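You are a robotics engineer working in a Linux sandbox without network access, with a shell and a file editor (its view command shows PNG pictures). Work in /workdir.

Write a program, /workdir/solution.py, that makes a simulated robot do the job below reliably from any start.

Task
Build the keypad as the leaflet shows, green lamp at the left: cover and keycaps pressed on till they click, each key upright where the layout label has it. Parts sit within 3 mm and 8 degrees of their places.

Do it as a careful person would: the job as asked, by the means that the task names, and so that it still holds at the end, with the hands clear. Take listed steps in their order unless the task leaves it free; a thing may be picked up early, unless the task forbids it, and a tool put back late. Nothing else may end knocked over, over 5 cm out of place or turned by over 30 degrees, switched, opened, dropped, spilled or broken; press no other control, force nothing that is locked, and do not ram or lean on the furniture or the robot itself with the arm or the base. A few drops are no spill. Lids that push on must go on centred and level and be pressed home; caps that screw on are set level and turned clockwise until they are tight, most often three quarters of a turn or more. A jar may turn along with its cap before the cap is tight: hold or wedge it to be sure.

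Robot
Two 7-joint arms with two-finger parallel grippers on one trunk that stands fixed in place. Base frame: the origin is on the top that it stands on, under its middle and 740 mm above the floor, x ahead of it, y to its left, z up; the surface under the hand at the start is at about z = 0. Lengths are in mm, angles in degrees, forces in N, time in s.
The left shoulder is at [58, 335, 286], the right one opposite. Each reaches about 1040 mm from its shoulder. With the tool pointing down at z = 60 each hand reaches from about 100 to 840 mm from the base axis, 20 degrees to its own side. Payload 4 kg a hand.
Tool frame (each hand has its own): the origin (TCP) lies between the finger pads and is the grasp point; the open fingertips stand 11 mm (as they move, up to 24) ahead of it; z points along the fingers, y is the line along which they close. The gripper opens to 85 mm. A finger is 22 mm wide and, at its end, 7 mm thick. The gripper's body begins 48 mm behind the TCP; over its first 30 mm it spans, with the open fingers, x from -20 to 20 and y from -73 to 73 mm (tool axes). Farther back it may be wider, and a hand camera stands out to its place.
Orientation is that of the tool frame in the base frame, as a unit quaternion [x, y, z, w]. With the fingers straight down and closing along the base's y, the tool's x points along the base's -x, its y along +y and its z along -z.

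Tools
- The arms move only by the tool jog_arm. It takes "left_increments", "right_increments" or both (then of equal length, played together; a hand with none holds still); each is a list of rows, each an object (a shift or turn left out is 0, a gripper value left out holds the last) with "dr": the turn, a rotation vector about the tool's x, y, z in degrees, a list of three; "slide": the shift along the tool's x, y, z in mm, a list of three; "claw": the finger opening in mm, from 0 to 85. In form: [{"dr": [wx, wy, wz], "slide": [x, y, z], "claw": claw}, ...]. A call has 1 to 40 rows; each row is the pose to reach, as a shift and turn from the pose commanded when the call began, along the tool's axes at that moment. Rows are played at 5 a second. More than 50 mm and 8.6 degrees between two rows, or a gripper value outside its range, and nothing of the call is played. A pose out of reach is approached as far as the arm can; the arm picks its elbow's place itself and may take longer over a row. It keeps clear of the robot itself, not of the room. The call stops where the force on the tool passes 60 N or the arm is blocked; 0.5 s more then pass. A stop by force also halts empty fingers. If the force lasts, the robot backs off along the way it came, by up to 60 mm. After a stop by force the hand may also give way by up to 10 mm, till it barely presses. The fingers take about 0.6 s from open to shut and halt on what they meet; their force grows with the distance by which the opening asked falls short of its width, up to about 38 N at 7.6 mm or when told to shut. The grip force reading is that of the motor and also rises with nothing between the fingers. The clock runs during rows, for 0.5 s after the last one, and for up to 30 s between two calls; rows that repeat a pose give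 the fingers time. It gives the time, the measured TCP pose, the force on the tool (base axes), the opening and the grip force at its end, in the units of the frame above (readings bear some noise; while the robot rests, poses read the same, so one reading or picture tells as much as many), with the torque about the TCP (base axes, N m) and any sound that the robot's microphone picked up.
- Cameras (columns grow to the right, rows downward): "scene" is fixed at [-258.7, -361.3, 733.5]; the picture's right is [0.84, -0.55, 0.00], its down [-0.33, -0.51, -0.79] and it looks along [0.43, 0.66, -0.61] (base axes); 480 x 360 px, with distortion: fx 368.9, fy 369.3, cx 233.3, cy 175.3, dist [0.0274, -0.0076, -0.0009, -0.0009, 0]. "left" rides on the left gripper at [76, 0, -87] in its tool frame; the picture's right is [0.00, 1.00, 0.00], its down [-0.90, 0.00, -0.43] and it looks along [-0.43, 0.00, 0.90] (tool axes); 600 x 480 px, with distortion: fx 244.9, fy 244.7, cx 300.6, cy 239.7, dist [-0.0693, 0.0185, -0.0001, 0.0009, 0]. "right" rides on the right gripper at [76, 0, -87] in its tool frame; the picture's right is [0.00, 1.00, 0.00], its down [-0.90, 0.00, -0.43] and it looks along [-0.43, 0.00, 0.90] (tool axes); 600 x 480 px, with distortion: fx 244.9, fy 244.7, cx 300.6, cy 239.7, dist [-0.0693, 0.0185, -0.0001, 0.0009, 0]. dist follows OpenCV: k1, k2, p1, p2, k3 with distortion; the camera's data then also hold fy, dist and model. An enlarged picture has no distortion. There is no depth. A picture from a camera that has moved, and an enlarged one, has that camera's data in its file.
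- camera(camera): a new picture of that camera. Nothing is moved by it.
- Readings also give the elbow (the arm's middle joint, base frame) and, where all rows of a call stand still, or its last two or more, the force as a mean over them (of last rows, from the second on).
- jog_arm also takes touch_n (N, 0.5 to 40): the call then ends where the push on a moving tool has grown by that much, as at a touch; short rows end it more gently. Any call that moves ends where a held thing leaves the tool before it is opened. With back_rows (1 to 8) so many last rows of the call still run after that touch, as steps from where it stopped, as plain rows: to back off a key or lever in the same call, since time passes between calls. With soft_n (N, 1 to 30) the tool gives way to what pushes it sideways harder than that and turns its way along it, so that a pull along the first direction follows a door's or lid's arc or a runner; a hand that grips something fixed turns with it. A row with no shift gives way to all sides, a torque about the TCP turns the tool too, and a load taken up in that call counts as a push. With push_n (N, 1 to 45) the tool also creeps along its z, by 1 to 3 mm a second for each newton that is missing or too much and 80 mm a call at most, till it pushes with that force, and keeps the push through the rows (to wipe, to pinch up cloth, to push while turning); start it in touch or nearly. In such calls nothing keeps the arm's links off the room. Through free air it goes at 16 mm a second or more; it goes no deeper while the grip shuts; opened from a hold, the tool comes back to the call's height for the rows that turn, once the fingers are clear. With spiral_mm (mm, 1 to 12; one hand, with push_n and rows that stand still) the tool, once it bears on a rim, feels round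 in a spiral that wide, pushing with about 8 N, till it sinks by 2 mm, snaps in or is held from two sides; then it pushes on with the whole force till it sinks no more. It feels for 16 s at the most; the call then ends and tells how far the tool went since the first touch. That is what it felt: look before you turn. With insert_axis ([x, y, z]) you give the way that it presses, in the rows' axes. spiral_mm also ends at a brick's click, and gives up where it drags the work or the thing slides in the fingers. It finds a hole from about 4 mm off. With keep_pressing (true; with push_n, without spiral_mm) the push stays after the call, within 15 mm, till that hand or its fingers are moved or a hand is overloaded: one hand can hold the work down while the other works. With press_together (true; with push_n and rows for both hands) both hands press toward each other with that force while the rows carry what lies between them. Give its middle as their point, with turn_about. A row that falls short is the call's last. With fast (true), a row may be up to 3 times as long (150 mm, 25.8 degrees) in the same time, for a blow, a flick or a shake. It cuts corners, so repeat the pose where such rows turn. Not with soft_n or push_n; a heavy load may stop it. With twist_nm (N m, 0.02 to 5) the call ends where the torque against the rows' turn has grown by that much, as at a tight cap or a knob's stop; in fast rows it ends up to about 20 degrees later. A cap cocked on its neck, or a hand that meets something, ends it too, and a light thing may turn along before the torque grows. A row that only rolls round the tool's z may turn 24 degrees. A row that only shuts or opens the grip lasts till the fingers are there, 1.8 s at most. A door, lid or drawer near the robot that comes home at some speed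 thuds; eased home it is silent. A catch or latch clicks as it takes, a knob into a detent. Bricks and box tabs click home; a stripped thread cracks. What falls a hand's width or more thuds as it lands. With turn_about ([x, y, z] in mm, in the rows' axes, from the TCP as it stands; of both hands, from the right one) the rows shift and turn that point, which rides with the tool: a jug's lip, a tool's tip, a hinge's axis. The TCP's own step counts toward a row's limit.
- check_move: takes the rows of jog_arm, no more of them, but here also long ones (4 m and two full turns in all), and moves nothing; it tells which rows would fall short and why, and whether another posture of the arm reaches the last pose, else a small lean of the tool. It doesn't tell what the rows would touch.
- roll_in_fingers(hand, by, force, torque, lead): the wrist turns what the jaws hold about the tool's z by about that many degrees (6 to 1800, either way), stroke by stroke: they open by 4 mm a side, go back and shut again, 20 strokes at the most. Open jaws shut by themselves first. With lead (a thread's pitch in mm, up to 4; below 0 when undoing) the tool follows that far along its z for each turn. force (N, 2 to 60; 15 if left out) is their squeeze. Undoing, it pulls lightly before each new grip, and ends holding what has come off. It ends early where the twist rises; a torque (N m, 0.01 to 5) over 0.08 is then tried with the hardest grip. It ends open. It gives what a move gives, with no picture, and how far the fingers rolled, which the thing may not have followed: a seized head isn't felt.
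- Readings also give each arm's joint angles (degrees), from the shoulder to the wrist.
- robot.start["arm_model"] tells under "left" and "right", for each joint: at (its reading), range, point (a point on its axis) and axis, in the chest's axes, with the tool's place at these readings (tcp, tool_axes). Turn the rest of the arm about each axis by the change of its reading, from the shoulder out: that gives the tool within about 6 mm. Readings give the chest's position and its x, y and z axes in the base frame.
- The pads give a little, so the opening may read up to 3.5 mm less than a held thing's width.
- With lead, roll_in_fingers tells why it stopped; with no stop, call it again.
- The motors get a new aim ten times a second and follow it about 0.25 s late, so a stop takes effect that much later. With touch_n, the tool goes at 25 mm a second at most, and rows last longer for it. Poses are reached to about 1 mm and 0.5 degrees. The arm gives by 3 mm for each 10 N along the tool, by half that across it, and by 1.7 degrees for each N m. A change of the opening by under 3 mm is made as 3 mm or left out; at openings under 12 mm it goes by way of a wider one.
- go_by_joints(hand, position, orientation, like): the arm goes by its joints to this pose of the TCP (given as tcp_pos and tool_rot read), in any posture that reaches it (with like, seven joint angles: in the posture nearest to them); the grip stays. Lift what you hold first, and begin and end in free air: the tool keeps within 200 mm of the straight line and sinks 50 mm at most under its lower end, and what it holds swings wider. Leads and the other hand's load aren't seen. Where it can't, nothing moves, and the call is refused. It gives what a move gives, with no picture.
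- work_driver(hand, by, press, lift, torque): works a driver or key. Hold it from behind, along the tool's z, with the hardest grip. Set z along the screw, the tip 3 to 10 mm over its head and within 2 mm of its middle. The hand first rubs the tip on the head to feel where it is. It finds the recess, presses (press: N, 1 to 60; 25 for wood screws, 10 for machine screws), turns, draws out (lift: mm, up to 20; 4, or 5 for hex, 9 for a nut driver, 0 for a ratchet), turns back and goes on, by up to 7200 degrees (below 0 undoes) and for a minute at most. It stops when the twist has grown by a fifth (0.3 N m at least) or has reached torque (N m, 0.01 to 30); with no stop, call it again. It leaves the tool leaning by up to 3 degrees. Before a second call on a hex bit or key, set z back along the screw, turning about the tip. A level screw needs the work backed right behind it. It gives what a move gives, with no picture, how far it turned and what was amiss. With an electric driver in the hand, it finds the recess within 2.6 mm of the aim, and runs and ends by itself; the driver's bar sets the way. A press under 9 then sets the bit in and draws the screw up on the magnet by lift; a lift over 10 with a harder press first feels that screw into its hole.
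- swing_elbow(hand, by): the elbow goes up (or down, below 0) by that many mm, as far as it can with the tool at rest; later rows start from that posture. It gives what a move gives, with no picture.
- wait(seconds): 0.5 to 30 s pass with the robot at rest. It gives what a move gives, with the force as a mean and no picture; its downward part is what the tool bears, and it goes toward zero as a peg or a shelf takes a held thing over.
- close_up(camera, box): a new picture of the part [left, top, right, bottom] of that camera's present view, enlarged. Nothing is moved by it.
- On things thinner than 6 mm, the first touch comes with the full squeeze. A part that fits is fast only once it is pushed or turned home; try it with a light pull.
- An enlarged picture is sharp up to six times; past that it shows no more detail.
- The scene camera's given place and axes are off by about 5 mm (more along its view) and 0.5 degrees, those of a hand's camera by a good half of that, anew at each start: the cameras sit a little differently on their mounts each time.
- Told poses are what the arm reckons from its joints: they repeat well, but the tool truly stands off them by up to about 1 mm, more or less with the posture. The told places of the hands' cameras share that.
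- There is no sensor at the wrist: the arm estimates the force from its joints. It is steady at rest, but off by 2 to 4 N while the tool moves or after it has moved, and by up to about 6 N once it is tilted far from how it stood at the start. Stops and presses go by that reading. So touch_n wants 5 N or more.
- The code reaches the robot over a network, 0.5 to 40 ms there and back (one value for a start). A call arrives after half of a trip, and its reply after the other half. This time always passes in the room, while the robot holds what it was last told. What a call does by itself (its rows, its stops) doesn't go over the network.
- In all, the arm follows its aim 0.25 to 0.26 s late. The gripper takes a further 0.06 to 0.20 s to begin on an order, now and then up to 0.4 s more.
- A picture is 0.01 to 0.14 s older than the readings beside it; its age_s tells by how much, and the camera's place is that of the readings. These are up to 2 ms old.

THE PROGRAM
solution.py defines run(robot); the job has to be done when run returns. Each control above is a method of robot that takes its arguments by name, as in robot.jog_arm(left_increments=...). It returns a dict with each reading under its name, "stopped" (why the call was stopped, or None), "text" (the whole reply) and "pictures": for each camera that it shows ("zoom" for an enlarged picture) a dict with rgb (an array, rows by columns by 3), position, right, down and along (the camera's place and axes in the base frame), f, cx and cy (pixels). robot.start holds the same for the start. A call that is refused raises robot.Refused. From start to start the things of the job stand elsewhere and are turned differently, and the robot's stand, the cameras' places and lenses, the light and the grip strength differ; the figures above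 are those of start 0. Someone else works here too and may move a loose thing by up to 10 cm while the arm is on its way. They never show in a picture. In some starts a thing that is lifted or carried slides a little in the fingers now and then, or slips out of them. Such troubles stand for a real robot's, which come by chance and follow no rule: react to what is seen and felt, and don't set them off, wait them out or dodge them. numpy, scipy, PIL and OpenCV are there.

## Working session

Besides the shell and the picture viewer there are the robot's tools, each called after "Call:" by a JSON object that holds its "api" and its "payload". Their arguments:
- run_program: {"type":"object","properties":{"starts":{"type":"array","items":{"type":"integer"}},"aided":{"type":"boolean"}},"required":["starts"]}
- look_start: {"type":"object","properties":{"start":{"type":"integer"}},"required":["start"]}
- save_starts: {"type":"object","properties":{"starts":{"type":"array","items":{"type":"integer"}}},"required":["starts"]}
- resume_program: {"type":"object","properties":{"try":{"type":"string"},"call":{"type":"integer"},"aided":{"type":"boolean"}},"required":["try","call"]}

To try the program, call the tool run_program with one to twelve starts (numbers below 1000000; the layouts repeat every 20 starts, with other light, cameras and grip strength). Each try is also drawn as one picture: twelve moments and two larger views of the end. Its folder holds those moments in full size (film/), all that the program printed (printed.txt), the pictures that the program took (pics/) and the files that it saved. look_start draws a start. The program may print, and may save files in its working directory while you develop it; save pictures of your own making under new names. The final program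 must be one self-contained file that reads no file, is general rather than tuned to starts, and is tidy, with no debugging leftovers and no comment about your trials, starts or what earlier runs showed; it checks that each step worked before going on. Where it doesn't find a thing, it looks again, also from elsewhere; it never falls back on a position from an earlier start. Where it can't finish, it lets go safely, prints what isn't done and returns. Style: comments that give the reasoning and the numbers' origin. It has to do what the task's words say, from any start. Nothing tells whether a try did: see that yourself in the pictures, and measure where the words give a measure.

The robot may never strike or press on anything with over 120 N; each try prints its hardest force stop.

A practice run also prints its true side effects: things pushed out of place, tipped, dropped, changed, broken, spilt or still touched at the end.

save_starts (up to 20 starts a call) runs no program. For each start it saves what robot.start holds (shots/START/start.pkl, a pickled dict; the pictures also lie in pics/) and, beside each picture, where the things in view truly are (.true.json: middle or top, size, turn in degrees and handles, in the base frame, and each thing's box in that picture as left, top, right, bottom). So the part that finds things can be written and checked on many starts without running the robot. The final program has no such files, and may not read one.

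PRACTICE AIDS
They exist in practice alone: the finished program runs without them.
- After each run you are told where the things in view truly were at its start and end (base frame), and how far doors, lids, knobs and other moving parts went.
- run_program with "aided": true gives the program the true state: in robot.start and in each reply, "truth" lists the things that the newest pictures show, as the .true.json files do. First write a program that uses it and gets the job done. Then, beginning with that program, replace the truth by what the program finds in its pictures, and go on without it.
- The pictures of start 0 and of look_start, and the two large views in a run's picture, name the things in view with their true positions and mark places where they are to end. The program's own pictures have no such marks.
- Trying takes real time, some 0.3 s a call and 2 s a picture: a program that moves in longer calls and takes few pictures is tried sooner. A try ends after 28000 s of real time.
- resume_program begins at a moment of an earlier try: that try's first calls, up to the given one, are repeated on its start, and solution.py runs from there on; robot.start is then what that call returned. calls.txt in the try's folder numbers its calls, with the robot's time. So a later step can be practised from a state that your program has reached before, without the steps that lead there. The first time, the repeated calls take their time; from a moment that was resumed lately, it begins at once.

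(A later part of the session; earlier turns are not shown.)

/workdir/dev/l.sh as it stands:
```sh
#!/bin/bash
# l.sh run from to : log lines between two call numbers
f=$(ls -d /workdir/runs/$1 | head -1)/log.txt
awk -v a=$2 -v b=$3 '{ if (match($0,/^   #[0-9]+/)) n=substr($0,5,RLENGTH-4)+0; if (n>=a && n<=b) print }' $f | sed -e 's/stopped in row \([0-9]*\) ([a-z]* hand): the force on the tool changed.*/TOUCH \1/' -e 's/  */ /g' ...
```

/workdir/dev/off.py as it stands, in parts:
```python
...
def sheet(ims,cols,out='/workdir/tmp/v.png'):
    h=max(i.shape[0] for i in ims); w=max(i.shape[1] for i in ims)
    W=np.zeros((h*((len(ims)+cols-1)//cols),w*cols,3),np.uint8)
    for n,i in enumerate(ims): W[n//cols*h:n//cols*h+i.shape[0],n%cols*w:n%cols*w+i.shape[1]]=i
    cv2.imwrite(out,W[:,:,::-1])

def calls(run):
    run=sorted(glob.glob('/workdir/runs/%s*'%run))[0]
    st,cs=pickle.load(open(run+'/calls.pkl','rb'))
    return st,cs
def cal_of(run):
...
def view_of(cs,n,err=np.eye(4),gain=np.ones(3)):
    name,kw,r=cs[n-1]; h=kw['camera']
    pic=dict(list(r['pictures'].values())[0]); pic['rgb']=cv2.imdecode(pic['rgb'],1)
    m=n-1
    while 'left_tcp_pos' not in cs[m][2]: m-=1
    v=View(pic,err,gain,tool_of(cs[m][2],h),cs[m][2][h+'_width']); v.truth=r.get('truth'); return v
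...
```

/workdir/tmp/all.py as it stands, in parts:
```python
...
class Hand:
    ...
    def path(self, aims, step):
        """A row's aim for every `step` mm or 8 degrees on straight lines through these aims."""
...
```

```bash
cd /workdir && dev/l.sh 053_start24 51 104 200 | sed "s/('vs guess.*)) / /" | grep -v sight_jig; cat > tmp/i1.py <<'E'
import sys,re; sys.path.insert(0,'/workdir/dev')
from off import *
r=sys.argv[1]
st,cs=calls(r); cal=cal_of(r)
sheet([np.clip(view_of(cs,int(n)).rgb,0,255).astype(np.uint8) for n in sys.argv[2:]],3 if len(sys.argv)>6 else 2)
E
```

```text
 #51 close_up [56, 0, 545, 390]
 measure back plate 8 [325.25 288.6 12.76 -90.24 0.28 1.49]  [([325.0, 282.0, 19.0], -90.0, 0, [12.0, 27.0])]
 measure back plate 8 [325.29 288.57 12.82 -90.24 0.26 1.94]  [([325.0, 282.0, 19.0], -90.0, 0, [12.0, 27.0])]
== laying the circuit sheet
 measure circuit sheet 8 [169.42 565.35 33.55 152.73 3.59 -1.41]  [([442.0, 585.0, 28.0], -93.0, 0, [28.0, 29.0])]
 measure circuit sheet 8 [173.02 562.4 38.46 152.61 4.38 -1.28]  [([442.0, 585.0, 28.0], -93.0, 0, [28.0, 29.0])]
 #52 t=94.4 l 13 [ 166.3 538.1 130.1 -104.96 -15.85] F [2.7, -2.7, 1.1] w 85.1 0.0 j [-34, 22, 42, 127, -18, 54, 13] 
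 #53 t=95.6 l swing_elbow [ 166.2 538.5 130. -105.03 -15.84] F [2.5, -3.0, -0.7] w 85.1 0.0 j [-42, 20, 31, 127, -14, 53, 7] left hand out of reach, approached as far as the arm can: row 1
 #54 close_up [60, 0, 541, 384]
 #55 t=99.3 l 13 [ 365.3 307.7 300.2 -164.75 -16.05] F [1.3, -0.1, 0.4] w 85.1 0.0 j [3, 12, 4, 96, -5, 87, -13] 
 #56 camera 
 #57 t=101.4 l 5 [ 411.9 306.5 298. -164.86 -15.95] F [2.7, 0.0, -0.9] w 85.1 0.1 j [4, 18, 5, 88, -5, 89, -13] 
 #58 camera 
 measure circuit sheet 8 [443. 584.13 28.7 87.54 0.2 0.51]  [([442.0, 585.0, 28.0], -93.0, 0, [28.0, 29.0])]
 measure circuit sheet 8 [443.09 583.95 29.09 87.53 0.22 0.31]  [([442.0, 585.0, 28.0], -93.0, 0, [28.0, 29.0])]
 #59 t=104.1 l 8 [ 270.7 242.7 239.3 -195.25 -27.78] F [3.2, 1.3, 1.0] w 85.1 0.0 j [14, 16, -6, 109, -1, 83, -5] 
 #60 camera 
 #61 t=106.9 l 9 [ 345.6 35.3 308.4 -195.06 -3.23] F [2.5, 2.1, -0.6] w 85.1 0.2 j [35, 17, -13, 86, 2, 80, -33] 
 #62 camera 
 measure circuit sheet 8 [-84.46 399.6 25.29 142.42 -1.54 30.39]  [([442.0, 585.0, 28.0], -93.0, 0, [28.0, 29.0])]
 measure circuit sheet 8 [-85.38 398.91 25.92 142.27 -2.19 37.55]  [([442.0, 585.0, 28.0], -93.0, 0, [28.0, 29.0])]
 measure circuit sheet 8 [330.36 267.85 37.07 89.44 -1.24 1.87]  [([442.0, 585.0, 28.0], -93.0, 0, [28.0, 29.0])]
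 measure circuit sheet 8 [332.59 263. 45.06 89.6 -0.54 10.25]  [([442.0, 585.0, 28.0], -93.0, 0, [28.0, 29.0])]
 #63 t=110.1 l 10 [ 308.6 263.9 136.1 -179.76 -15.87] F [0.4, -1.7, 0.4] w 85.1 0.0 j [9, 20, -2, 122, -3, 54, -9] 
 #64 close_up [64, 0, 534, 375]
 measure circuit sheet 8 [283.45 282.45 50.28 89.9 -0.06 3.01]  [([442.0, 585.0, 28.0], -93.0, 0, [28.0, 29.0])]
 measure circuit sheet 8 [283.55 282.57 50.42 89.96 0.01 2.97]  [([442.0, 585.0, 28.0], -93.0, 0, [28.0, 29.0])]
 measure circuit sheet 8 [334.8 275.35 40.43 89.81 0.09 -1.23]  [([442.0, 585.0, 28.0], -93.0, 0, [28.0, 29.0])]
 measure circuit sheet 8 [332.14 281.04 33.79 89.8 0.01 4.12]  [([442.0, 585.0, 28.0], -93.0, 0, [28.0, 29.0])]
 #65 t=112.5 l 8 [ 320.8 295.8 113. -134.79 -17.75] F [2.1, -2.6, -0.4] w 64.0 0.1 j [-1, 23, 6, 125, -18, 48, -24] 
 #66 t=114.6 l 8 [334.2 325.8 77.2 -90.57 -20.11] F [2.7, -1.0, 1.3] w 64.0 0.0 j [-13, 26, 10, 134, -42, 36, -30] 
 #67 close_up [97, 52, 483, 361]
 measure circuit sheet 5 None [([442.0, 585.0, 28.0], -93.0, 0, [28.0, 29.0])]
!! laying the circuit sheet: the circuit sheet is no longer where it was; trying again
 #68 t=115.6 l 2 [334.1 326.3 90. -90.65 -20.12] F [3.1, -2.4, -3.1] w 64.0 0.0 j [-12, 24, 12, 133, -39, 38, -32] 
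 #69 t=118.2 l 8 [ 311.4 303.2 104.5 -135.38 -11.38] F [2.5, 0.5, 0.6] w 85.1 0.2 j [3, 20, 8, 131, -16, 39, -27] 
 #70 t=120.3 l 8 [ 287.8 281.2 117. -179.76 -3.09] F [1.3, 1.4, -0.7] w 85.1 0.0 j [10, 12, 0, 137, -1, 34, -10] 
 #71 close_up [71, 0, 528, 366]
 #72 t=122.6 l 8 [ 406.4 281.1 298.9 -180. -15.87] F [2.1, -1.2, 0.9] w 85.1 0.1 j [7, 18, 1, 88, -2, 89, -6] 
 #73 camera 
 measure circuit sheet 8 [443.14 584.14 28.27 87.47 0.08 1.15]  [([442.0, 585.0, 28.0], -93.0, 0, [28.0, 29.0])]
 measure circuit sheet 8 [443.32 583.61 29.26 87.46 0.08 0.56]  [([442.0, 585.0, 28.0], -93.0, 0, [28.0, 29.0])]
 measure circuit sheet 8 [332.25 289.1 30.7 90.02 0.52 10.43]  [([442.0, 585.0, 28.0], -93.0, 0, [28.0, 29.0])]
 measure circuit sheet 8 [333.13 288.62 32.47 90.13 0.79 9.64]  [([442.0, 585.0, 28.0], -93.0, 0, [28.0, 29.0])]
 measure circuit sheet 8 [441.6 588.04 19.71 87.46 0.04 10.06]  [([442.0, 585.0, 28.0], -93.0, 0, [28.0, 29.0])]
 measure circuit sheet 8 [442. 586.62 21.94 87.45 0.05 10.12]  [([442.0, 585.0, 28.0], -93.0, 0, [28.0, 29.0])]
 measure circuit sheet 8 [325.87 296.07 17.96 90.04 0.51 19.42]  [([442.0, 585.0, 28.0], -93.0, 0, [28.0, 29.0])]
 measure circuit sheet 8 [328.09 291.59 22.47 90.09 0.65 16.25]  [([442.0, 585.0, 28.0], -93.0, 0, [28.0, 29.0])]
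 #74 t=126.2 l 9 [ 283.4 291.3 106.9 -180.01 -3.21] F [1.7, -1.0, 1.9] w 85.1 0.0 j [9, 14, 0, 139, -1, 31, -9] 
 #75 close_up [87, 0, 519, 344]
 measure circuit sheet 8 [438.7 597.37 6.22 87.87 0.13 -4.62]  [([442.0, 585.0, 28.0], -93.0, 0, [28.0, 29.0])]
 measure circuit sheet 8 [439.33 593.97 8.93 87.63 0.22 8.86]  [([442.0, 585.0, 28.0], -93.0, 0, [28.0, 29.0])]
 measure circuit sheet 8 [322.67 295.45 12.24 90.12 0.52 0.44]  [([442.0, 585.0, 28.0], -93.0, 0, [28.0, 29.0])]
 measure circuit sheet 8 [325.72 296.17 17.66 90.15 0.77 19.56]  [([442.0, 585.0, 28.0], -93.0, 0, [28.0, 29.0])]
 measure circuit sheet 8 [323.37 270.55 13.52 89.51 -0.58 3.55]  [([442.0, 585.0, 28.0], -93.0, 0, [28.0, 29.0])]
 measure circuit sheet 8 [326.16 272.71 18.72 89.62 -0.35 18.75]  [([442.0, 585.0, 28.0], -93.0, 0, [28.0, 29.0])]
 measure circuit sheet 8 [-33.16 307.52 -4.52 -0.6 -1.87 -17.11]  [([442.0, 585.0, 28.0], -93.0, 0, [28.0, 29.0])]
 measure circuit sheet 8 [-34.72 307.39 -5.12 -0.66 -2.39 -18.61]  [([442.0, 585.0, 28.0], -93.0, 0, [28.0, 29.0])]
 #76 t=129.4 l 9 [ 413.8 288.7 298.3 -179.95 -15.74] F [1.1, 0.8, 0.1] w 85.1 0.0 j [6, 19, 1, 87, -2, 90, -4] 
 #77 camera 
 measure circuit sheet 8 [443.02 584.49 28.06 87.49 0.11 1.54]  [([442.0, 585.0, 28.0], -93.0, 0, [28.0, 29.0])]
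 measure circuit sheet 8 [443.21 583.97 29.01 87.5 0.16 0.99]  [([442.0, 585.0, 28.0], -93.0, 0, [28.0, 29.0])]
 measure circuit sheet 8 [330.6 291.11 27.33 90.18 0.92 11.66]  [([442.0, 585.0, 28.0], -93.0, 0, [28.0, 29.0])]
 measure circuit sheet 8 [332.98 289.5 31.87 90.43 1.38 9.56]  [([442.0, 585.0, 28.0], -93.0, 0, [28.0, 29.0])]
 measure circuit sheet 8 [441.39 588.09 20.08 87.47 0. 9.53]  [([442.0, 585.0, 28.0], -93.0, 0, [28.0, 29.0])]
 measure circuit sheet 8 [441.64 587.23 21.29 87.47 0.06 9.91]  [([442.0, 585.0, 28.0], -93.0, 0, [28.0, 29.0])]
 measure circuit sheet 8 [324.85 295.6 16.35 90.21 0.98 19. ]  [([442.0, 585.0, 28.0], -93.0, 0, [28.0, 29.0])]
 measure circuit sheet 8 [324.49 295.74 15.66 90.45 1.42 20.94]  [([442.0, 585.0, 28.0], -93.0, 0, [28.0, 29.0])]
 measure circuit sheet 8 [323.61 295.44 13.9 90.12 0.8 20.67]  [([442.0, 585.0, 28.0], -93.0, 0, [28.0, 29.0])]
 measure circuit sheet 8 [324.21 295.66 15.12 90.34 1.23 21.73]  [([442.0, 585.0, 28.0], -93.0, 0, [28.0, 29.0])]
 #78 t=133.2 l 7 [ 270.6 242.3 239.7 -195.42 -28.16] F [3.4, 1.1, -0.6] w 85.1 0.1 j [15, 16, -6, 109, -1, 84, -5] 
 #79 camera 
 #80 t=137.0 l 9 [ 346.4 36.2 307.9 -194.84 -2.9 ] F [1.4, 1.3, -0.5] w 85.1 0.1 j [35, 17, -13, 87, 2, 79, -33] 
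 #81 camera 
 measure circuit sheet 8 [331.42 264.78 41.06 89.55 -0.19 9.33]  [([442.0, 585.0, 28.0], -93.0, 0, [28.0, 29.0])]
 measure circuit sheet 8 [332.88 262.47 46.01 89.79 -0.07 12.44]  [([442.0, 585.0, 28.0], -93.0, 0, [28.0, 29.0])]
 #82 t=140.1 l 10 [ 307.6 262.4 136.7 -179.77 -16.1 ] F [2.2, 1.0, -0.7] w 85.1 0.0 j [9, 20, -2, 121, -3, 54, -10] 
 #83 close_up [65, 0, 535, 375]
 measure circuit sheet 8 [331.61 280.8 33.01 -90.17 -0.13 -5. ]  [([442.0, 585.0, 28.0], -93.0, 0, [28.0, 29.0])]
 measure circuit sheet 8 [331.45 281.11 32.61 -90.12 -0.29 -5.33]  [([442.0, 585.0, 28.0], -93.0, 0, [28.0, 29.0])]
 #84 t=142.8 l 8 [ 320.4 249.5 113.8 -225.1 -18.12] F [1.4, 2.9, 1.9] w 64.0 0.0 j [16, 26, -10, 119, 13, 53, 10] 
 #85 t=144.9 l 8 [ 332.8 235.7 76.6 -270.27 -19.71] F [0.8, 1.1, 2.3] w 64.0 0.1 j [26, 30, -14, 126, 34, 43, 23] 
 #86 close_up [115, 56, 497, 362]
 measure circuit sheet 5 [326.18 280.78 31.4 -90.16 -0.06 -5.36]  [([442.0, 585.0, 28.0], -93.0, 0, [28.0, 29.0])]
 #87 t=147.7 l 11 [ 328.5 234.7 50.8 -270.27 -19.71] F [0.5, 2.2, 2.0] w 64.0 0.0 j [28, 34, -11, 127, 37, 38, 19] 
 #88 t=148.8 l 2 [ 328.5 234.7 50.7 -270.27 -19.71] F [0.5, 2.1, 2.1] w 46.1 0.1 j [28, 34, -11, 127, 37, 38, 19] 
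 #89 t=150.4 l 5 [ 328.1 234.7 63.5 -270.11 -19.71] F [-0.2, 0.7, 1.0] w 46.1 0.1 j [27, 32, -12, 127, 35, 40, 21] 
!! laying the circuit sheet: the circuit sheet is not in the fingers; trying again
 #90 t=151.5 l 2 [ 328.1 234.7 63.5 -270.2 -19.62] F [-0.3, 0.6, 1.0] w 57.9 0.0 j [27, 32, -12, 127, 35, 40, 21] 
 #91 t=152.6 l 3 [ 328.2 234.3 89.2 -270.2 -19.62] F [0.7, 0.3, -0.6] w 57.9 0.0 j [26, 28, -15, 126, 32, 45, 24] 
 #92 t=154.8 l 8 [ 308.5 258.2 103.3 -224.88 -11.38] F [0.1, 0.1, -0.6] w 85.1 0.0 j [13, 22, -10, 128, 12, 42, 12] 
 #93 t=156.9 l 8 [ 287.2 280.4 116.6 -180.35 -2.86] F [0.3, -2.2, -0.9] w 85.1 0.1 j [10, 12, -2, 137, 0, 33, -11] 
 #94 close_up [75, 0, 527, 361]
 #95 t=159.3 l 8 [ 405.4 281.9 298.5 -179.77 -15.98] F [1.5, 1.1, 0.6] w 85.1 0.0 j [6, 18, 0, 88, -2, 89, -6] 
 #96 camera 
 measure circuit sheet 8 [443.12 584. 28.38 87.43 -0.05 1.13]  [([442.0, 585.0, 28.0], -93.0, 0, [28.0, 29.0])]
 measure circuit sheet 8 [443.3 583.53 29.37 87.41 -0.11 0.57]  [([442.0, 585.0, 28.0], -93.0, 0, [28.0, 29.0])]
 measure circuit sheet 8 [330.19 290.43 26.87 90.06 0.66 13.61]  [([442.0, 585.0, 28.0], -93.0, 0, [28.0, 29.0])]
 measure circuit sheet 8 [332.14 288.88 30.77 90.14 0.82 11.43]  [([442.0, 585.0, 28.0], -93.0, 0, [28.0, 29.0])]
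 #97 t=162.1 l 8 [ 288. 288.9 115.2 -179.77 -3.44] F [1.6, 0.5, -1.0] w 85.1 0.0 j [8, 13, -1, 137, 0, 33, -9] 
 #98 close_up [83, 0, 524, 353]
 measure circuit sheet 8 [329.12 283.61 33.83 89.8 -0.09 8.76]  [([442.0, 585.0, 28.0], -93.0, 0, [28.0, 29.0])]
 measure circuit sheet 8 [441.53 587.65 20.14 87.56 0.12 8.88]  [([442.0, 585.0, 28.0], -93.0, 0, [28.0, 29.0])]
 measure circuit sheet 8 [442.02 586.61 22.27 87.43 -0.04 8.97]  [([442.0, 585.0, 28.0], -93.0, 0, [28.0, 29.0])]
 measure circuit sheet 8 [327.36 292.97 21.18 90.09 0.69 17.52]  [([442.0, 585.0, 28.0], -93.0, 0, [28.0, 29.0])]
 measure circuit sheet 8 [331.37 289.18 29.23 90.09 0.73 12.46]  [([442.0, 585.0, 28.0], -93.0, 0, [28.0, 29.0])]
 #99 t=164.2 l 4 [ 287.3 289.4 112.4 -180.22 -2.98] F [1.6, -0.2, 0.2] w 85.1 0.2 j [8, 13, -1, 138, -1, 32, -8] 
 #100 close_up [82, 0, 521, 351]
 measure circuit sheet 8 [438.41 597.97 5.12 87.66 0.29 -8.59]  [([442.0, 585.0, 28.0], -93.0, 0, [28.0, 29.0])]
 measure circuit sheet 8 [440.52 591.09 16.4 87.73 0.58 -6.94]  [([442.0, 585.0, 28.0], -93.0, 0, [28.0, 29.0])]
 #101 t=167.3 l 9 [ 413.2 286.6 299.7 -179.9 -15.63] F [1.8, -0.3, -0.6] w 85.1 0.0 j [6, 19, 0, 87, -2, 90, -5] 
 #102 camera 
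 measure circuit sheet 8 [442.72 584.04 28. 87.44 0.06 1.49]  [([442.0, 585.0, 28.0], -93.0, 0, [28.0, 29.0])]
 measure circuit sheet 8 [442.96 583.45 29.19 87.45 0.08 0.71]  [([442.0, 585.0, 28.0], -93.0, 0, [28.0, 29.0])]
 measure circuit sheet 8 [441.25 586.96 20.84 87.45 0. 8.16]  [([442.0, 585.0, 28.0], -93.0, 0, [28.0, 29.0])]
 measure circuit sheet 8 [441.48 586.4 21.89 87.43 0.06 8.61]  [([442.0, 585.0, 28.0], -93.0, 0, [28.0, 29.0])]
 measure circuit sheet 8 [439.38 600.87 -0.15 87.27 -0.75 -4.4 ]  [([442.0, 585.0, 28.0], -93.0, 0, [28.0, 29.0])]
 #103 t=170.8 l 7 [ 270.7 242.6 239.5 -195.13 -28. ] F [4.3, 0.4, 0.0] w 85.1 0.1 j [14, 16, -7, 109, -1, 83, -5] 
 #104 camera 
```

```bash
cd /workdir; wc -l src/*.py; cat src/10_head.py src/20_vision.py
```

```text
  153 src/10_head.py
  426 src/20_vision.py
  361 src/30_hand.py
  610 src/40_job.py
 1550 total
"""Builds the keypad in its jig, in the leaflet's order.

Back plate into the nest, circuit sheet and dome sheet onto its pins, cover
pressed on with its lamp at the left, then the far and the near row of keycaps.

All places come from the hand cameras. A camera is first calibrated on the jig,
and which key goes where is read off the jig's layout label. Each part is
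measured three times: before it is gripped (it may have been moved), in the
fingers just above its place (it may have slid), and after it has been let go.

Lengths are in mm, angles in degrees, forces in N. A thing's frame lies in the
middle of its underside, with x to the right and y away from the robot when it
is the right way round. Sizes and colours were measured in pictures of the kit.
"""
import contextlib
import itertools
from dataclasses import dataclass

import cv2
import numpy as np
from scipy.ndimage import gaussian_filter1d, maximum_filter, median_filter
from scipy.optimize import least_squares, linear_sum_assignment
from scipy.spatial.transform import Rotation


class Setback(Exception):
    """A step did not work out; it may be tried again after a new look."""


class Stuck(Exception):
    """The job cannot go on."""


# ------------------------------------------------------------------ geometry

def frame(x=0.0, y=0.0, z=0.0, yaw=0.0, pitch=0.0, roll=0.0):
    """The 4 x 4 pose with this shift and these turns about z, y and x."""
    pose = np.eye(4)
    pose[:3, :3] = Rotation.from_euler("ZYX", [yaw, pitch, roll], degrees=True).as_matrix()
    pose[:3, 3] = x, y, z
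    return pose


def numbers(pose):
    """The six arguments of frame() that give this pose."""
    return np.r_[pose[:3, 3], Rotation.from_matrix(pose[:3, :3]).as_euler("ZYX", degrees=True)]


def between(first, second):
    """The second pose as seen from the first."""
    return np.linalg.solve(first, second)


def moved(pose, points):
    return np.asarray(points, float) @ pose[:3, :3].T + pose[:3, 3]


def wrap(angle):
    return (angle + 180.0) % 360.0 - 180.0


def unit(vectors):
    return vectors / (np.linalg.norm(vectors, axis=-1, keepdims=True) + 1e-9)


def grid(xs, ys, z=0.0):
    """Points with a row for each y and a column for each x."""
    x, y = np.meshgrid(xs, ys)
    return np.stack([x, y, np.full(x.shape, z)], axis=-1)


def rectangle(left, right, near, far, z, along=40, across=14):
    """An outline: a row for each point, with its place and the outline's direction.

    It runs anticlockwise, so the face that it bounds lies to its left. The
    corners are left out, as they are rounded.
    """
    corners = np.array([[left, near, z], [right, near, z], [right, far, z], [left, far, z]], float)
    sides = []
    for start, end, count in zip(corners, np.roll(corners, -1, 0), (along, across) * 2):
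        way = unit(end - start)
        sides.append(np.c_[np.linspace(start + 2 * way, end - 2 * way, count),
                           np.tile(way, (count, 1))])
    return np.vstack(sides)


def hole(x, y, z, radius):
    """The outline of a hole: clockwise, as the face lies outside it."""
    turn = np.linspace(0, 2 * np.pi, 12, endpoint=False)
    cos, sin = np.cos(turn), np.sin(turn)
    return np.c_[x + radius * cos, y + radius * sin, z + 0 * turn, sin, -cos, 0 * turn]


# ------------------------------------------------------------------- the kit

@dataclass(frozen=True, eq=False)
class Part:
    name: str
    half: tuple        # half the length and the width of its top face
    top: float         # height of that face over its underside
    colour: tuple      # of that face, where the label's paper shows as PAPER
    # What tells its direction: x, y and a weight, which is above 0 where this end
    # has the face's colour (a tab) and below 0 where it has not (a hole, the lamp).
    marks: tuple = ()
    store: float = 0.0   # height of its underside where it is laid out
    seat: float = 0.0    # the same in the keypad

    @property
    def outline(self):
        x, y = self.half
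        return rectangle(-x, x, -y, y, self.top)

    def box(self, margin=0.0):
        x, y = np.add(self.half, margin)
        return np.array(list(itertools.product((-x, x), (-y, y), (0.0, self.top))))


PAPER = (178, 178, 172)
TRAY_BLUE = (58, 92, 150)
HOLES = ((-107.7, 11.0, -1), (107.7, 11.0, -1))     # in both sheets, over the plate's pins
HOLE_RADIUS = 3.35

# The jig's marks lie on the blank head of its label, which is on the near side.
JIG = Part("jig", (144.0, 75.85), 12.0, (173, 152, 110), tuple((x, -16, -1) for x in (20, 55, 90)))
PLATE = Part("back plate", (117.5, 27.8), 7.3, (118, 122, 126), ((124, 0, 3), (124, -19, -1.5), (124, 19, -1.5)), seat=12.0)
CIRCUIT = Part("circuit sheet", (114.3, 24.6), 0.8, (172, 181, 173), HOLES, store=28.0, seat=20.0)
DOMES = Part("dome sheet", (114.3, 24.6), 1.5, (69, 139, 144), HOLES, store=28.0, seat=20.8)
COVER = Part("cover", (117.7, 27.8), 10.0, (54, 55, 55), ((-111, 0, -1),), seat=20.0)
KEY = Part("keycap", (7.93, 7.93), 15.0, PAPER, store=4.0, seat=30.0)
SHEETS = (CIRCUIT, DOMES)

NEST = frame(y=31.45)                       # the nest's middle on the jig's board
LABEL = rectangle(-114.0, 114.0, -72.55, -10.55, JIG.top)

# The keys' places in the leaflet's order: (row, column), the far row first.
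SLOTS = list(itertools.product(range(2), range(8)))
KEY_PITCH = 27.0
# The middles of their cells in the label, on the jig.
CELLS = np.array([((column - 3.5) * KEY_PITCH, (-34.2, -58.9)[row], JIG.top) for row, column in SLOTS])


def stem_of(slot):
    """Where a key belongs, seen from the keypad's middle at table height."""
    row, column = SLOTS[slot]
    return frame((column - 3.5) * KEY_PITCH, (0.5 - row) * KEY_PITCH, KEY.seat)


def tip_ahead(opening):
    """How far the fingertips stand ahead of the TCP: they swing forward as they close."""
    return float(np.interp(opening, [0, 18, 30, 49, 56, 70, 85],
                           [24.2, 24.3, 23.5, 21.3, 19.8, 16.3, 10.8]))


# -------------------------------------------------------------------- seeing

def camera_pose(picture):
    """The camera's pose as the robot tells it (x right, y down, z along the view)."""
    pose = np.eye(4)
    axes = np.c_[picture["right"], picture["down"], picture["along"]]
    pose[:3, :3] = Rotation.from_matrix(axes).as_matrix()
    pose[:3, 3] = picture["position"]
    return pose


class Lens:
    """Maps points in a camera's frame to pixels."""

    def __init__(self, picture):
        self.focal = np.array([picture["f"], picture.get("fy", picture["f"])])
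        # The given centre counts from the picture's corner, OpenCV from its first pixel.
        self.centre = np.array([picture["cx"], picture["cy"]]) - 0.5
        self.dist = picture.get("dist", np.zeros(5))
        self.size = np.array(picture["rgb"].shape[1::-1])

    def pixels(self, points):
        depth = np.maximum(points[..., 2], 1.0)
        x, y = points[..., 0] / depth, points[..., 1] / depth
        k1, k2, p1, p2, k3 = self.dist
        r2 = np.minimum(x * x + y * y, 4.0)     # far outside the picture the series fails
        gain = 1 + r2 * (k1 + r2 * (k2 + r2 * k3))
        return self.centre + self.focal * np.stack(
            [x * gain + 2 * p1 * x * y + p2 * (r2 + 2 * x * x),
             y * gain + 2 * p2 * x * y + p1 * (r2 + 2 * y * y)], axis=-1)


class View:
    """A hand camera's picture, with its pose and what blocks its sight."""

    def __init__(self, picture, mount_error, gain, tool, opening):
        self.rgb = picture["rgb"].astype(np.float32) * np.float32(gain)
        self.lens = Lens(picture)
        self.told = camera_pose(picture)
        self.pose = self.told @ mount_error
        self.tool = tool
        # Boxes round the palm and, on each side, the finger and its linkage.
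        inner, tip = opening / 2, tip_ahead(opening)
        self.blinds = [(tool, (-24, -50, -100), (22, 50, -57))]
        for side in (1, -1):
            self.blinds += [
                (tool, (-12, side * (inner - 0.5), tip - 42), (12, side * (inner + 13), tip + 1)),
                (tool, (-21, side * (inner + 1), -100), (21, side * 80, tip - 36))]

    def pixels(self, points):
        return self.lens.pixels(moved(np.linalg.inv(self.pose), points))

    def shows(self, points, border=1.0):
        uv = self.pixels(points)
        shown = ((uv >= border) & (uv <= self.lens.size - 1 - border)).all(axis=-1)
        for pose, corner, opposite in self.blinds:
            inverse = np.linalg.inv(pose)
            eye = moved(inverse, self.pose[:3, 3])
            ray = moved(inverse, points) - eye + 1e-9
            first, second = (corner - eye) / ray, (opposite - eye) / ray
            enters = np.minimum(first, second).max(axis=-1)
            leaves = np.maximum(first, second).min(axis=-1)
            shown &= (enters > np.minimum(leaves, 1.0)) | (leaves < 0)
        return shown

    def sample(self, uv):
        uv = np.atleast_2d(uv).astype(np.float32)
        table = uv.reshape(len(uv), -1, 2)
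        colours = cv2.remap(self.rgb, table, None, cv2.INTER_LINEAR, borderMode=cv2.BORDER_REPLICATE)
        return colours.reshape(uv.shape[:-1] + (3,))

    def colours(self, points):
        return self.sample(self.pixels(points))


def likeness(rgb, colour):
    """1 for this colour, falling to 0 for others.

    Shadows and gloss change the brightness by a third or so but hardly the
    ratios between the channels, so these count three times as much.
    """
    ratio = np.log((rgb + 4.0) / (np.asarray(colour) + 4.0))
    red, blue = ratio[..., 0] - ratio[..., 1], ratio[..., 2] - ratio[..., 1]
    return np.exp(-0.5 * ((red ** 2 + blue ** 2) / 0.13 ** 2 + (ratio.mean(axis=-1) / 0.4) ** 2))


def contrast(difference):
    """The size of a difference in colour. Hue counts most: grey plate and wood are equally bright."""
    grey = difference.mean(axis=-1, keepdims=True)
    return np.linalg.norm(grey + 2.5 * (difference - grey), axis=-1)


def find_edges(view, pose, outline, depth, rim, reach):
    """Looks for the real edge up to `reach` mm to either side of each point of an outline.

    Gives the points that are in sight, and for each the edge's pixel, the
    outward direction there, the pixels per mm, and whether there is an edge.
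    """
    outline = outline[view.shows(moved(pose, outline[:, :3]), border=5)]
    if len(outline) < 8:
        return outline[:0], np.zeros((0, 2)), np.zeros((0, 2)), np.zeros(0), np.zeros(0, bool)
    points = moved(pose, outline[:, :3])
    uv = view.pixels(points)
    along = unit(view.pixels(moved(pose, outline[:, :3] + outline[:, 3:])) - uv)
    out = np.c_[-along[:, 1], along[:, 0]]
    scale = view.lens.focal[0] / ((points - view.pose[:3, 3]) @ view.pose[:3, 2])
    span = np.clip(reach * scale, 1.5, 40.0)[:, None]
    foot = view.pixels(moved(pose, outline[:, :3] - (0, 0, depth)))
    flank = np.maximum(((foot - uv) * out).sum(axis=1), rim * scale)[:, None, None]

    # Colours across the outline in steps of half a pixel, averaged a little along it.
    steps = np.arange(-2 * np.ceil(span.max()) - 8, 2 * np.ceil(span.max()) + 9) / 2
    line = uv[:, None] + steps[:, None] * out[:, None]
    profile = np.mean([view.sample(line + k * along[:, None]) for k in (-1.5, 0, 1.5)], axis=0)
    slope = contrast(gaussian_filter1d(profile, 1.5, axis=1, order=1))

    # An edge counts if it has the face's colour 2.5 px inside and another one outside.
    # The hand's shadow darkens stretches of the face by up to a half.
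    within = view.sample(uv - (span + 3) * out) + 1
    face = np.median(within, axis=0)
    light = median_filter(within.sum(axis=1), 11, mode="nearest") / face.sum()
    face = face * np.clip(light, 0.5, 1.3)[:, None, None]
    size = np.linalg.norm(face, axis=2) + 30
    inside, outside = np.roll(profile, 5, axis=1), np.roll(profile, -5, axis=1)
    like_face = np.exp(-(contrast(inside - face) / (0.27 * size)) ** 2)
    # The foot of the part's flank (`depth` high) is an edge too, and so is a `rim`
    # of what lies under it; but these have a change of shade just further in.
    shade = np.linalg.norm(view.sample(line - (flank + 2.5) * out[:, None])
                           - view.sample(line - 2.5 * out[:, None]), axis=2)
    like_face *= np.exp(-(shade / (0.12 * size)) ** 2)
    usable = ((slope >= np.roll(slope, 1, axis=1)) & (slope > np.roll(slope, -1, axis=1))
              & (np.abs(steps) <= span) & (like_face > 0.2)
              & (np.linalg.norm(inside - outside, axis=2) > 0.07 * size))
    merit = usable * np.sqrt(slope) * like_face * np.exp(-0.5 * (steps / span) ** 2)
    rows, best = np.arange(len(uv)), np.clip(merit.argmax(axis=1), 1, len(steps) - 2)
    before, peak, after = (slope[rows, best + k] for k in (-1, 0, 1))
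    vertex = np.clip(0.5 * (before - after) / np.minimum(before - 2 * peak + after, -1e-6), -1, 1)
    edges = uv + (steps[best] + vertex / 2)[:, None] * out
    return outline, edges, out, scale, usable[rows, best]


def fit(views, outlines, placing, spread, reach):
    """Finds the numbers x for which placing(x, view) lays the outlines on the pictures' edges.

    `outlines` holds each outline with its depth and rim for find_edges().
    `spread` tells how far from 0 each number is expected, `reach` how far off
    the edges may be at first. The reach shrinks from round to round, and points
    that miss by much count less and less. Gives x, the points in sight, and
    which of them lie on an edge in the end.
    """
    spread = np.asarray(spread, float)
    x = np.zeros(len(spread))
    reaches = [r for r in reach * 0.6 ** np.arange(8) if r > 1.0] + [0.9, 0.7]
    for reach in reaches:
        found = [(view, *find_edges(view, placing(x, view), *outline, reach))
                 for view in views for outline in outlines]

        def misses(x):
            return np.concatenate([
                ((view.pixels(moved(placing(x, view), points[:, :3])) - edges) * out).sum(axis=1)
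                / scale for view, points, edges, out, scale, _ in found])

        is_edge = np.concatenate([entry[-1] for entry in found])
        miss = misses(x)
        slopes = np.stack([(misses(x + 1e-3 * step) - miss) / 1e-3
                           for step in np.diag(spread)], axis=1)
        for softness in (reach / 2, reach / 3, reach / 4):
            # Neighbouring points err alike, so each is trusted to 1 mm only, not to 0.1.
            weight = is_edge / (1 + (miss / softness) ** 2)
            step = np.linalg.solve(slopes.T * weight @ slopes + np.eye(len(x)),
                                   -(slopes.T * weight) @ miss - x / np.maximum(spread, 1e-9))
            x, miss = x + step * spread, miss + slopes @ step
    scales = np.concatenate([entry[4] for entry in found])
    on_edge = is_edge & (np.abs(miss) < np.maximum(0.5, 0.8 / scales))
    return x, np.vstack([entry[1] for entry in found]), on_edge


def face_colour(view, part, pose):
    """The colour that a part shows just inside its outline."""
    points = moved(pose, part.outline[:, :3] * (0.96, 0.88, 1))
    shown = view.shows(points)
    return np.median(view.colours(points)[shown], axis=0) if shown.any() else np.zeros(3)


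def measure(view, part, guess, spread, reach, width=1.0):
    """A part's pose near a guess, or None if the picture does not bear it out.

    `spread` is the guess's error in frame()'s six numbers. A `width` under 1
    is for a sheet that is squeezed to about that share of its width.
    """
    def placing(x, _):
        return guess @ frame(*x[:6]) @ np.diag([1, width + x[6], 1, 1])

    outline, rim = part.outline, 0.0
    if part in SHEETS:      # the plate stands out from them by 3.2 mm
        outline = np.vstack([outline] + [hole(x, y, part.top, HOLE_RADIUS) for x, y, _ in HOLES])
        rim = 3.2 * width
    x, points, on_edge = fit([view], [(outline, part.top, rim)], placing,
                             [*spread, 0.1 * (width < 1)], reach)
    # Both sides and an end have to be there. What is seen flatter than 1 in 3 is too
    # crowded to tell.
    sight = unit(view.pose[:3, 3] - moved(placing(x, view), points[:, :3]))
    telling = (sight[:, 2] > 0.33) & (abs(points[:, :2]) > np.subtract(part.half, 0.01)).any(axis=1)
    sides = [on_edge[telling & (points[:, 3 + axis] * sign > 0.99)].sum()
             for axis in (0, 1) for sign in (1, -1)]
    if min(sides[:2]) < 8 or max(sides[2:]) < 4 or on_edge[telling].mean() < 0.5:
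        return None
    if likeness(face_colour(view, part, placing(x, view)), part.colour) < 0.15:
        return None
    return guess @ frame(*x[:6])


def mark_contrast(view, part, pose):
    """Up to 1 if the part's marks are where this pose has them, below 0 if at the other end."""
    patch = grid((-1.5, 0, 1.5), (-1.5, 0, 1.5), part.top).reshape(-1, 3)
    marks = np.vstack([patch + (x, y, 0) for x, y, _ in part.marks])
    weights = np.repeat([weight for _, _, weight in part.marks], len(patch))
    points = np.array([moved(pose, marks), moved(pose @ frame(yaw=180), marks)])
    here, there = likeness(view.colours(points), face_colour(view, part, pose))
    shown = view.shows(points).all(axis=0)
    return (weights * (here - there))[shown].mean() if shown.any() else 0.0


def refine(view, part, pose):
    """A part's pose near a rough guess, or None."""
    roll = 10 if part in SHEETS else 2      # a sheet that hangs on both pins leans by up to 14
    for _ in range(2):      # from far off, the first fit may stop at a neighbouring edge
        if pose is not None:
            pose = measure(view, part, pose, (10, 10, 6, 5, 2, roll), 8)
    return pose


def confirm(view, part, pose):
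    """The same for a guess that may be the wrong way round."""
    pose = refine(view, part, pose)
    way_round = 0 if pose is None else mark_contrast(view, part, pose)
    if abs(way_round) < 0.25:
        return None
    return pose if way_round > 0 else pose @ frame(yaw=180)


def search(view, part, level, middle, radius):
    """Poses in which the picture shows a part lying at about this height, the likeliest first.

    The picture is redrawn as seen from above, and a box of the part's size is
    slid and turned over it: it has to be full of the part's colour, with little
    of that colour round it.
    """
    step = 3.0
    ticks = np.arange(-radius - 150, radius + 151, step)
    points = grid(middle[0] + ticks, middle[1] + ticks, level + part.top)
    rgb = view.colours(points)
    like = likeness(rgb, part.colour) + (likeness(rgb, PAPER) if part is JIG else 0)
    like = (like * view.shows(points)).astype(np.float32)
    inner = 2 * np.round(np.divide(part.half, step) - 0.5).astype(int) + 1
    outer = inner + 8
    best, best_yaw = np.zeros_like(like), np.zeros_like(like)
    for yaw in range(0, 180, 3):
        turn = cv2.getRotationMatrix2D(((len(ticks) - 1) / 2,) * 2, yaw, 1.0)
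        upright = cv2.warpAffine(like, turn, like.shape)
        within, around = (cv2.boxFilter(upright, -1, tuple(size), normalize=False)
                          for size in (inner, outer))
        score = within / inner.prod() - (around - within) / (outer.prod() - inner.prod())
        score = cv2.warpAffine(score, turn, like.shape, flags=cv2.WARP_INVERSE_MAP + cv2.INTER_LINEAR)
        best_yaw[score > best] = yaw
        best = np.maximum(best, score)
    peaks = ((best == maximum_filter(best, 15)) & (best > 0.15)
             & (np.hypot(*np.meshgrid(ticks, ticks)) <= radius))
    for index in sorted(zip(*np.nonzero(peaks)), key=lambda index: -best[index])[:4]:
        pose = confirm(view, part, frame(*points[index][:2], level, best_yaw[index]))
        if pose is not None:
            yield pose


JIG_OUTLINES = [(JIG.outline, JIG.top, 0.0), (LABEL, 0.0, 0.0)]


def cell_shift(view, jig, other_view, other_jig, cell):
    """How far from a cell of the label one view shows the print that the other has there, or None."""
    step, reach = 0.5, 24       # 12 mm to each side: just short of the next cell's half
    ticks = np.arange(-2 * reach, 2 * reach + 1) * step
    wide = cell + grid(ticks, ticks)
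    narrow = wide[reach:-reach, reach:-reach]
    scores = cv2.matchTemplate(view.colours(moved(jig, wide)),
                               other_view.colours(moved(other_jig, narrow)), cv2.TM_CCOEFF_NORMED)
    shift = narrow[np.unravel_index(scores.argmax(), scores.shape)] - cell
    return shift if scores.max() > 0.7 and view.shows(moved(jig, narrow + shift)).all() else None


def calibrate(views, sighting):
    """The error of a camera's told mount and the jig's pose, from views of it from several sides.

    The mount's error turns with the hand while the jig stays, which tells the
    two apart. The first view shows the whole jig at the pose `sighting`. The
    label's print, which has no look-alikes, ties the other views to that one
    closely enough for the edges to be told apart.
    """
    x, y, _, yaw, _, _ = numbers(sighting)
    jig = frame(x, y, 0, yaw)
    # The mount's six spreads are from the robot's description. The jig stands on
    # the table, which leaves its x, y and yaw.
    spread = np.array([4, 4, 8, 0.5, 0.5, 0.5, 10, 10, 3])
    ties = [(views[0], corner, views[0].pixels(moved(sighting, corner))) for corner in JIG.box()[1::2]]

    def result(x):
        return frame(*x[:6]), jig @ frame(x[6], x[7], 0, x[8])

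    def placing(x, view):
        mount_error, pose = result(x)
        return view.pose @ between(view.told @ mount_error, pose)

    def misses(x):
        poses = {view: placing(x, view) for view in views}
        return np.concatenate([x / spread] + [view.pixels(moved(poses[view], point)) - pixel
                                              for view, point, pixel in ties])

    rough = least_squares(misses, 0 * spread).x
    for view in views[1:]:
        for cell in CELLS:
            shift = cell_shift(view, placing(rough, view), views[0], sighting, cell)
            if shift is not None:
                ties.append((view, cell, view.pixels(moved(placing(rough, view), cell + shift))))
        rough = least_squares(misses, rough, loss="soft_l1").x
    x, _, on_edge = fit(views, JIG_OUTLINES, lambda x, view: placing(rough + x, view), spread, 1.6)
    if len({view for view, _, _ in ties}) < 3 or on_edge.mean() < 0.6:
        raise Setback("the pictures of the jig do not agree")
    return result(rough + x)


def sight_jig(view, jig):
    """The jig's pose as this view has it, which differs a little with the arm's posture."""
    x, _, _ = fit([view], JIG_OUTLINES, lambda x, _: jig @ frame(*x), (1.2, 1.2, 0.5, 0.2), 2.6)
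    return jig @ frame(*x)


class Legends:
    """The keys' legends as the label shows them, to find and tell the keys by.

    A key bears its cell's glyph at 0.68 of the size, 0.9 mm above its middle,
    with a bar under it. The bar tells 6 from 9, and a key from other print.
    """
    STEP = 0.4
    TICKS = np.arange(-18, 19) * STEP
    TURNS = np.arange(0, 360, 6)

    def __init__(self, view, jig):
        spots = grid(self.TICKS, self.TICKS)
        self.disc = np.linalg.norm(spots, axis=-1) <= 7.25   # on the top at any turn
        x, y, _ = spots[self.disc].T
        self.shading = np.linalg.qr(np.c_[x ** 0, x, y].astype(np.float32))[0]
        self.colours, self.patterns = [], []
        turned = np.array([moved(frame(yaw=-turn), spots[self.disc]) for turn in self.TURNS])
        x, y = turned[..., 0], turned[..., 1]
        bar = np.clip((3.15 - abs(x)) / 0.6 + 0.5, 0, 1) * np.clip((0.45 - abs(y + 5.23)) / 0.6 + 0.5, 0, 1)
        for middle in CELLS:
            cell = jig @ frame(*middle)
            on_label = np.clip((turned - (-0.1, 0.9, 0)) / 0.68, -9.5, 9.5)
            if not view.shows(moved(cell, on_label[0])).all():
                raise Setback("the label is partly hidden")
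            rgb = view.colours(moved(cell, on_label))
            self.colours.append(np.median(rgb[0], axis=0))
            grey = rgb.mean(axis=-1) - self.colours[-1].mean()
            self.patterns.append(grey / max(np.percentile(grey, [2, 98]), key=abs) + bar)
        self.patterns = unit(self.flatten(np.array(self.patterns))).astype(np.float32)
        self.bar = bar

    def flatten(self, samples):
        """The samples without their mean and the gentle shading that gloss lays over them."""
        return samples - samples @ self.shading @ self.shading.T

    @staticmethod
    def tint(colour):
        """The colour's hue, near 0 for white; gloss adds only white, so it stays."""
        hue = colour - colour.mean()
        return hue / (np.linalg.norm(hue) + 25)

    def match(self, view, plane, radius, swing=180):
        """Reads a key that stands within `radius` and `swing` degrees of this pose, in its plane.

        Gives for each slot how well the print agrees with its legend (up to 1),
        the doubt that colour and bar cast on that, and the pose if it is that key.
        """
        count, side = int(radius / self.STEP), len(self.TICKS)
        ticks = np.arange(-count - side // 2, count + side // 2 + 1) * self.STEP
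        rgb = view.colours(moved(plane, grid(ticks, ticks, KEY.top)))
        windows = np.lib.stride_tricks.sliding_window_view(rgb, self.disc.shape, axis=(0, 1))
        windows = self.flatten(windows[..., self.disc])
        # Gloss can make a key brighter than its matt print, or just as bright. So the
        # legend may show in any mix of the channels that stands out from the grain.
        mixing = windows @ windows.swapaxes(-1, -2)
        grain = 0.01 * np.trace(mixing, axis1=-2, axis2=-1) + 4 * self.disc.sum()
        windows = np.linalg.inv(np.linalg.cholesky(
            mixing + grain[..., None, None] * np.eye(3)).astype(np.float32)) @ windows
        turns = np.flatnonzero(abs(wrap(self.TURNS)) <= swing)
        turns = turns[np.argsort(wrap(self.TURNS[turns]))]
        scores, doubts, poses = [], [], []
        for patterns, colour in zip(self.patterns, self.colours):
            mixes = np.tensordot(patterns[turns], windows, axes=(1, 3))
            table = np.linalg.norm(mixes, axis=-1)
            turn, v, u = index = np.unravel_index(table.argmax(), table.shape)
            fine = np.array(index, float)
            for axis in range(3):       # the top of a parabola through the neighbours
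                line = table[index[:axis] + (slice(None),) + index[axis + 1:]]
                before, peak, after = line.take(index[axis] + np.arange(-1, 2), mode="wrap")
                fine[axis] += np.clip(0.5 * (before - after) / min(before - 2 * peak + after, -1e-6), -1, 1)
            face = np.median(rgb[v:v + side, u:u + side][self.disc], axis=0)
            bar = self.bar[turns[turn]]
            barred = unit(mixes[index]) @ windows[v, u] @ bar > 0.25 * (patterns[turns[turn]] @ bar)
            scores.append(table[index])
            doubts.append(0.25 * (np.linalg.norm(self.tint(face) - self.tint(colour)) + (not barred)))
            poses.append(plane @ frame((fine[2] - count) * self.STEP, (fine[1] - count) * self.STEP,
                                       0, self.TURNS[turns[0]] + fine[0] * self.TURNS[1]))
        return np.array(scores), np.array(doubts), poses

    def scan(self, view, floor):
        """match() for every spot of fine print over this grid of points, 0.7 mm apart."""
        tops = floor + (0, 0, KEY.top)
        grey = np.log(view.colours(tops).mean(axis=-1) + 20)
        strokes = np.abs(cv2.GaussianBlur(grey, (0, 0), 0.7) - cv2.GaussianBlur(grey, (0, 0), 2.0))
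        busy = cv2.GaussianBlur(strokes, (0, 0), 6.0)
        spots = (busy == maximum_filter(busy, 17)) & (busy > 0.012)
        shown = view.shows(tops[spots], border=10)
        busiest = np.argsort(-busy[spots][shown])[:70]
        return [self.match(view, frame(*spot), 6.0) for spot in floor[spots][shown][busiest]]
```

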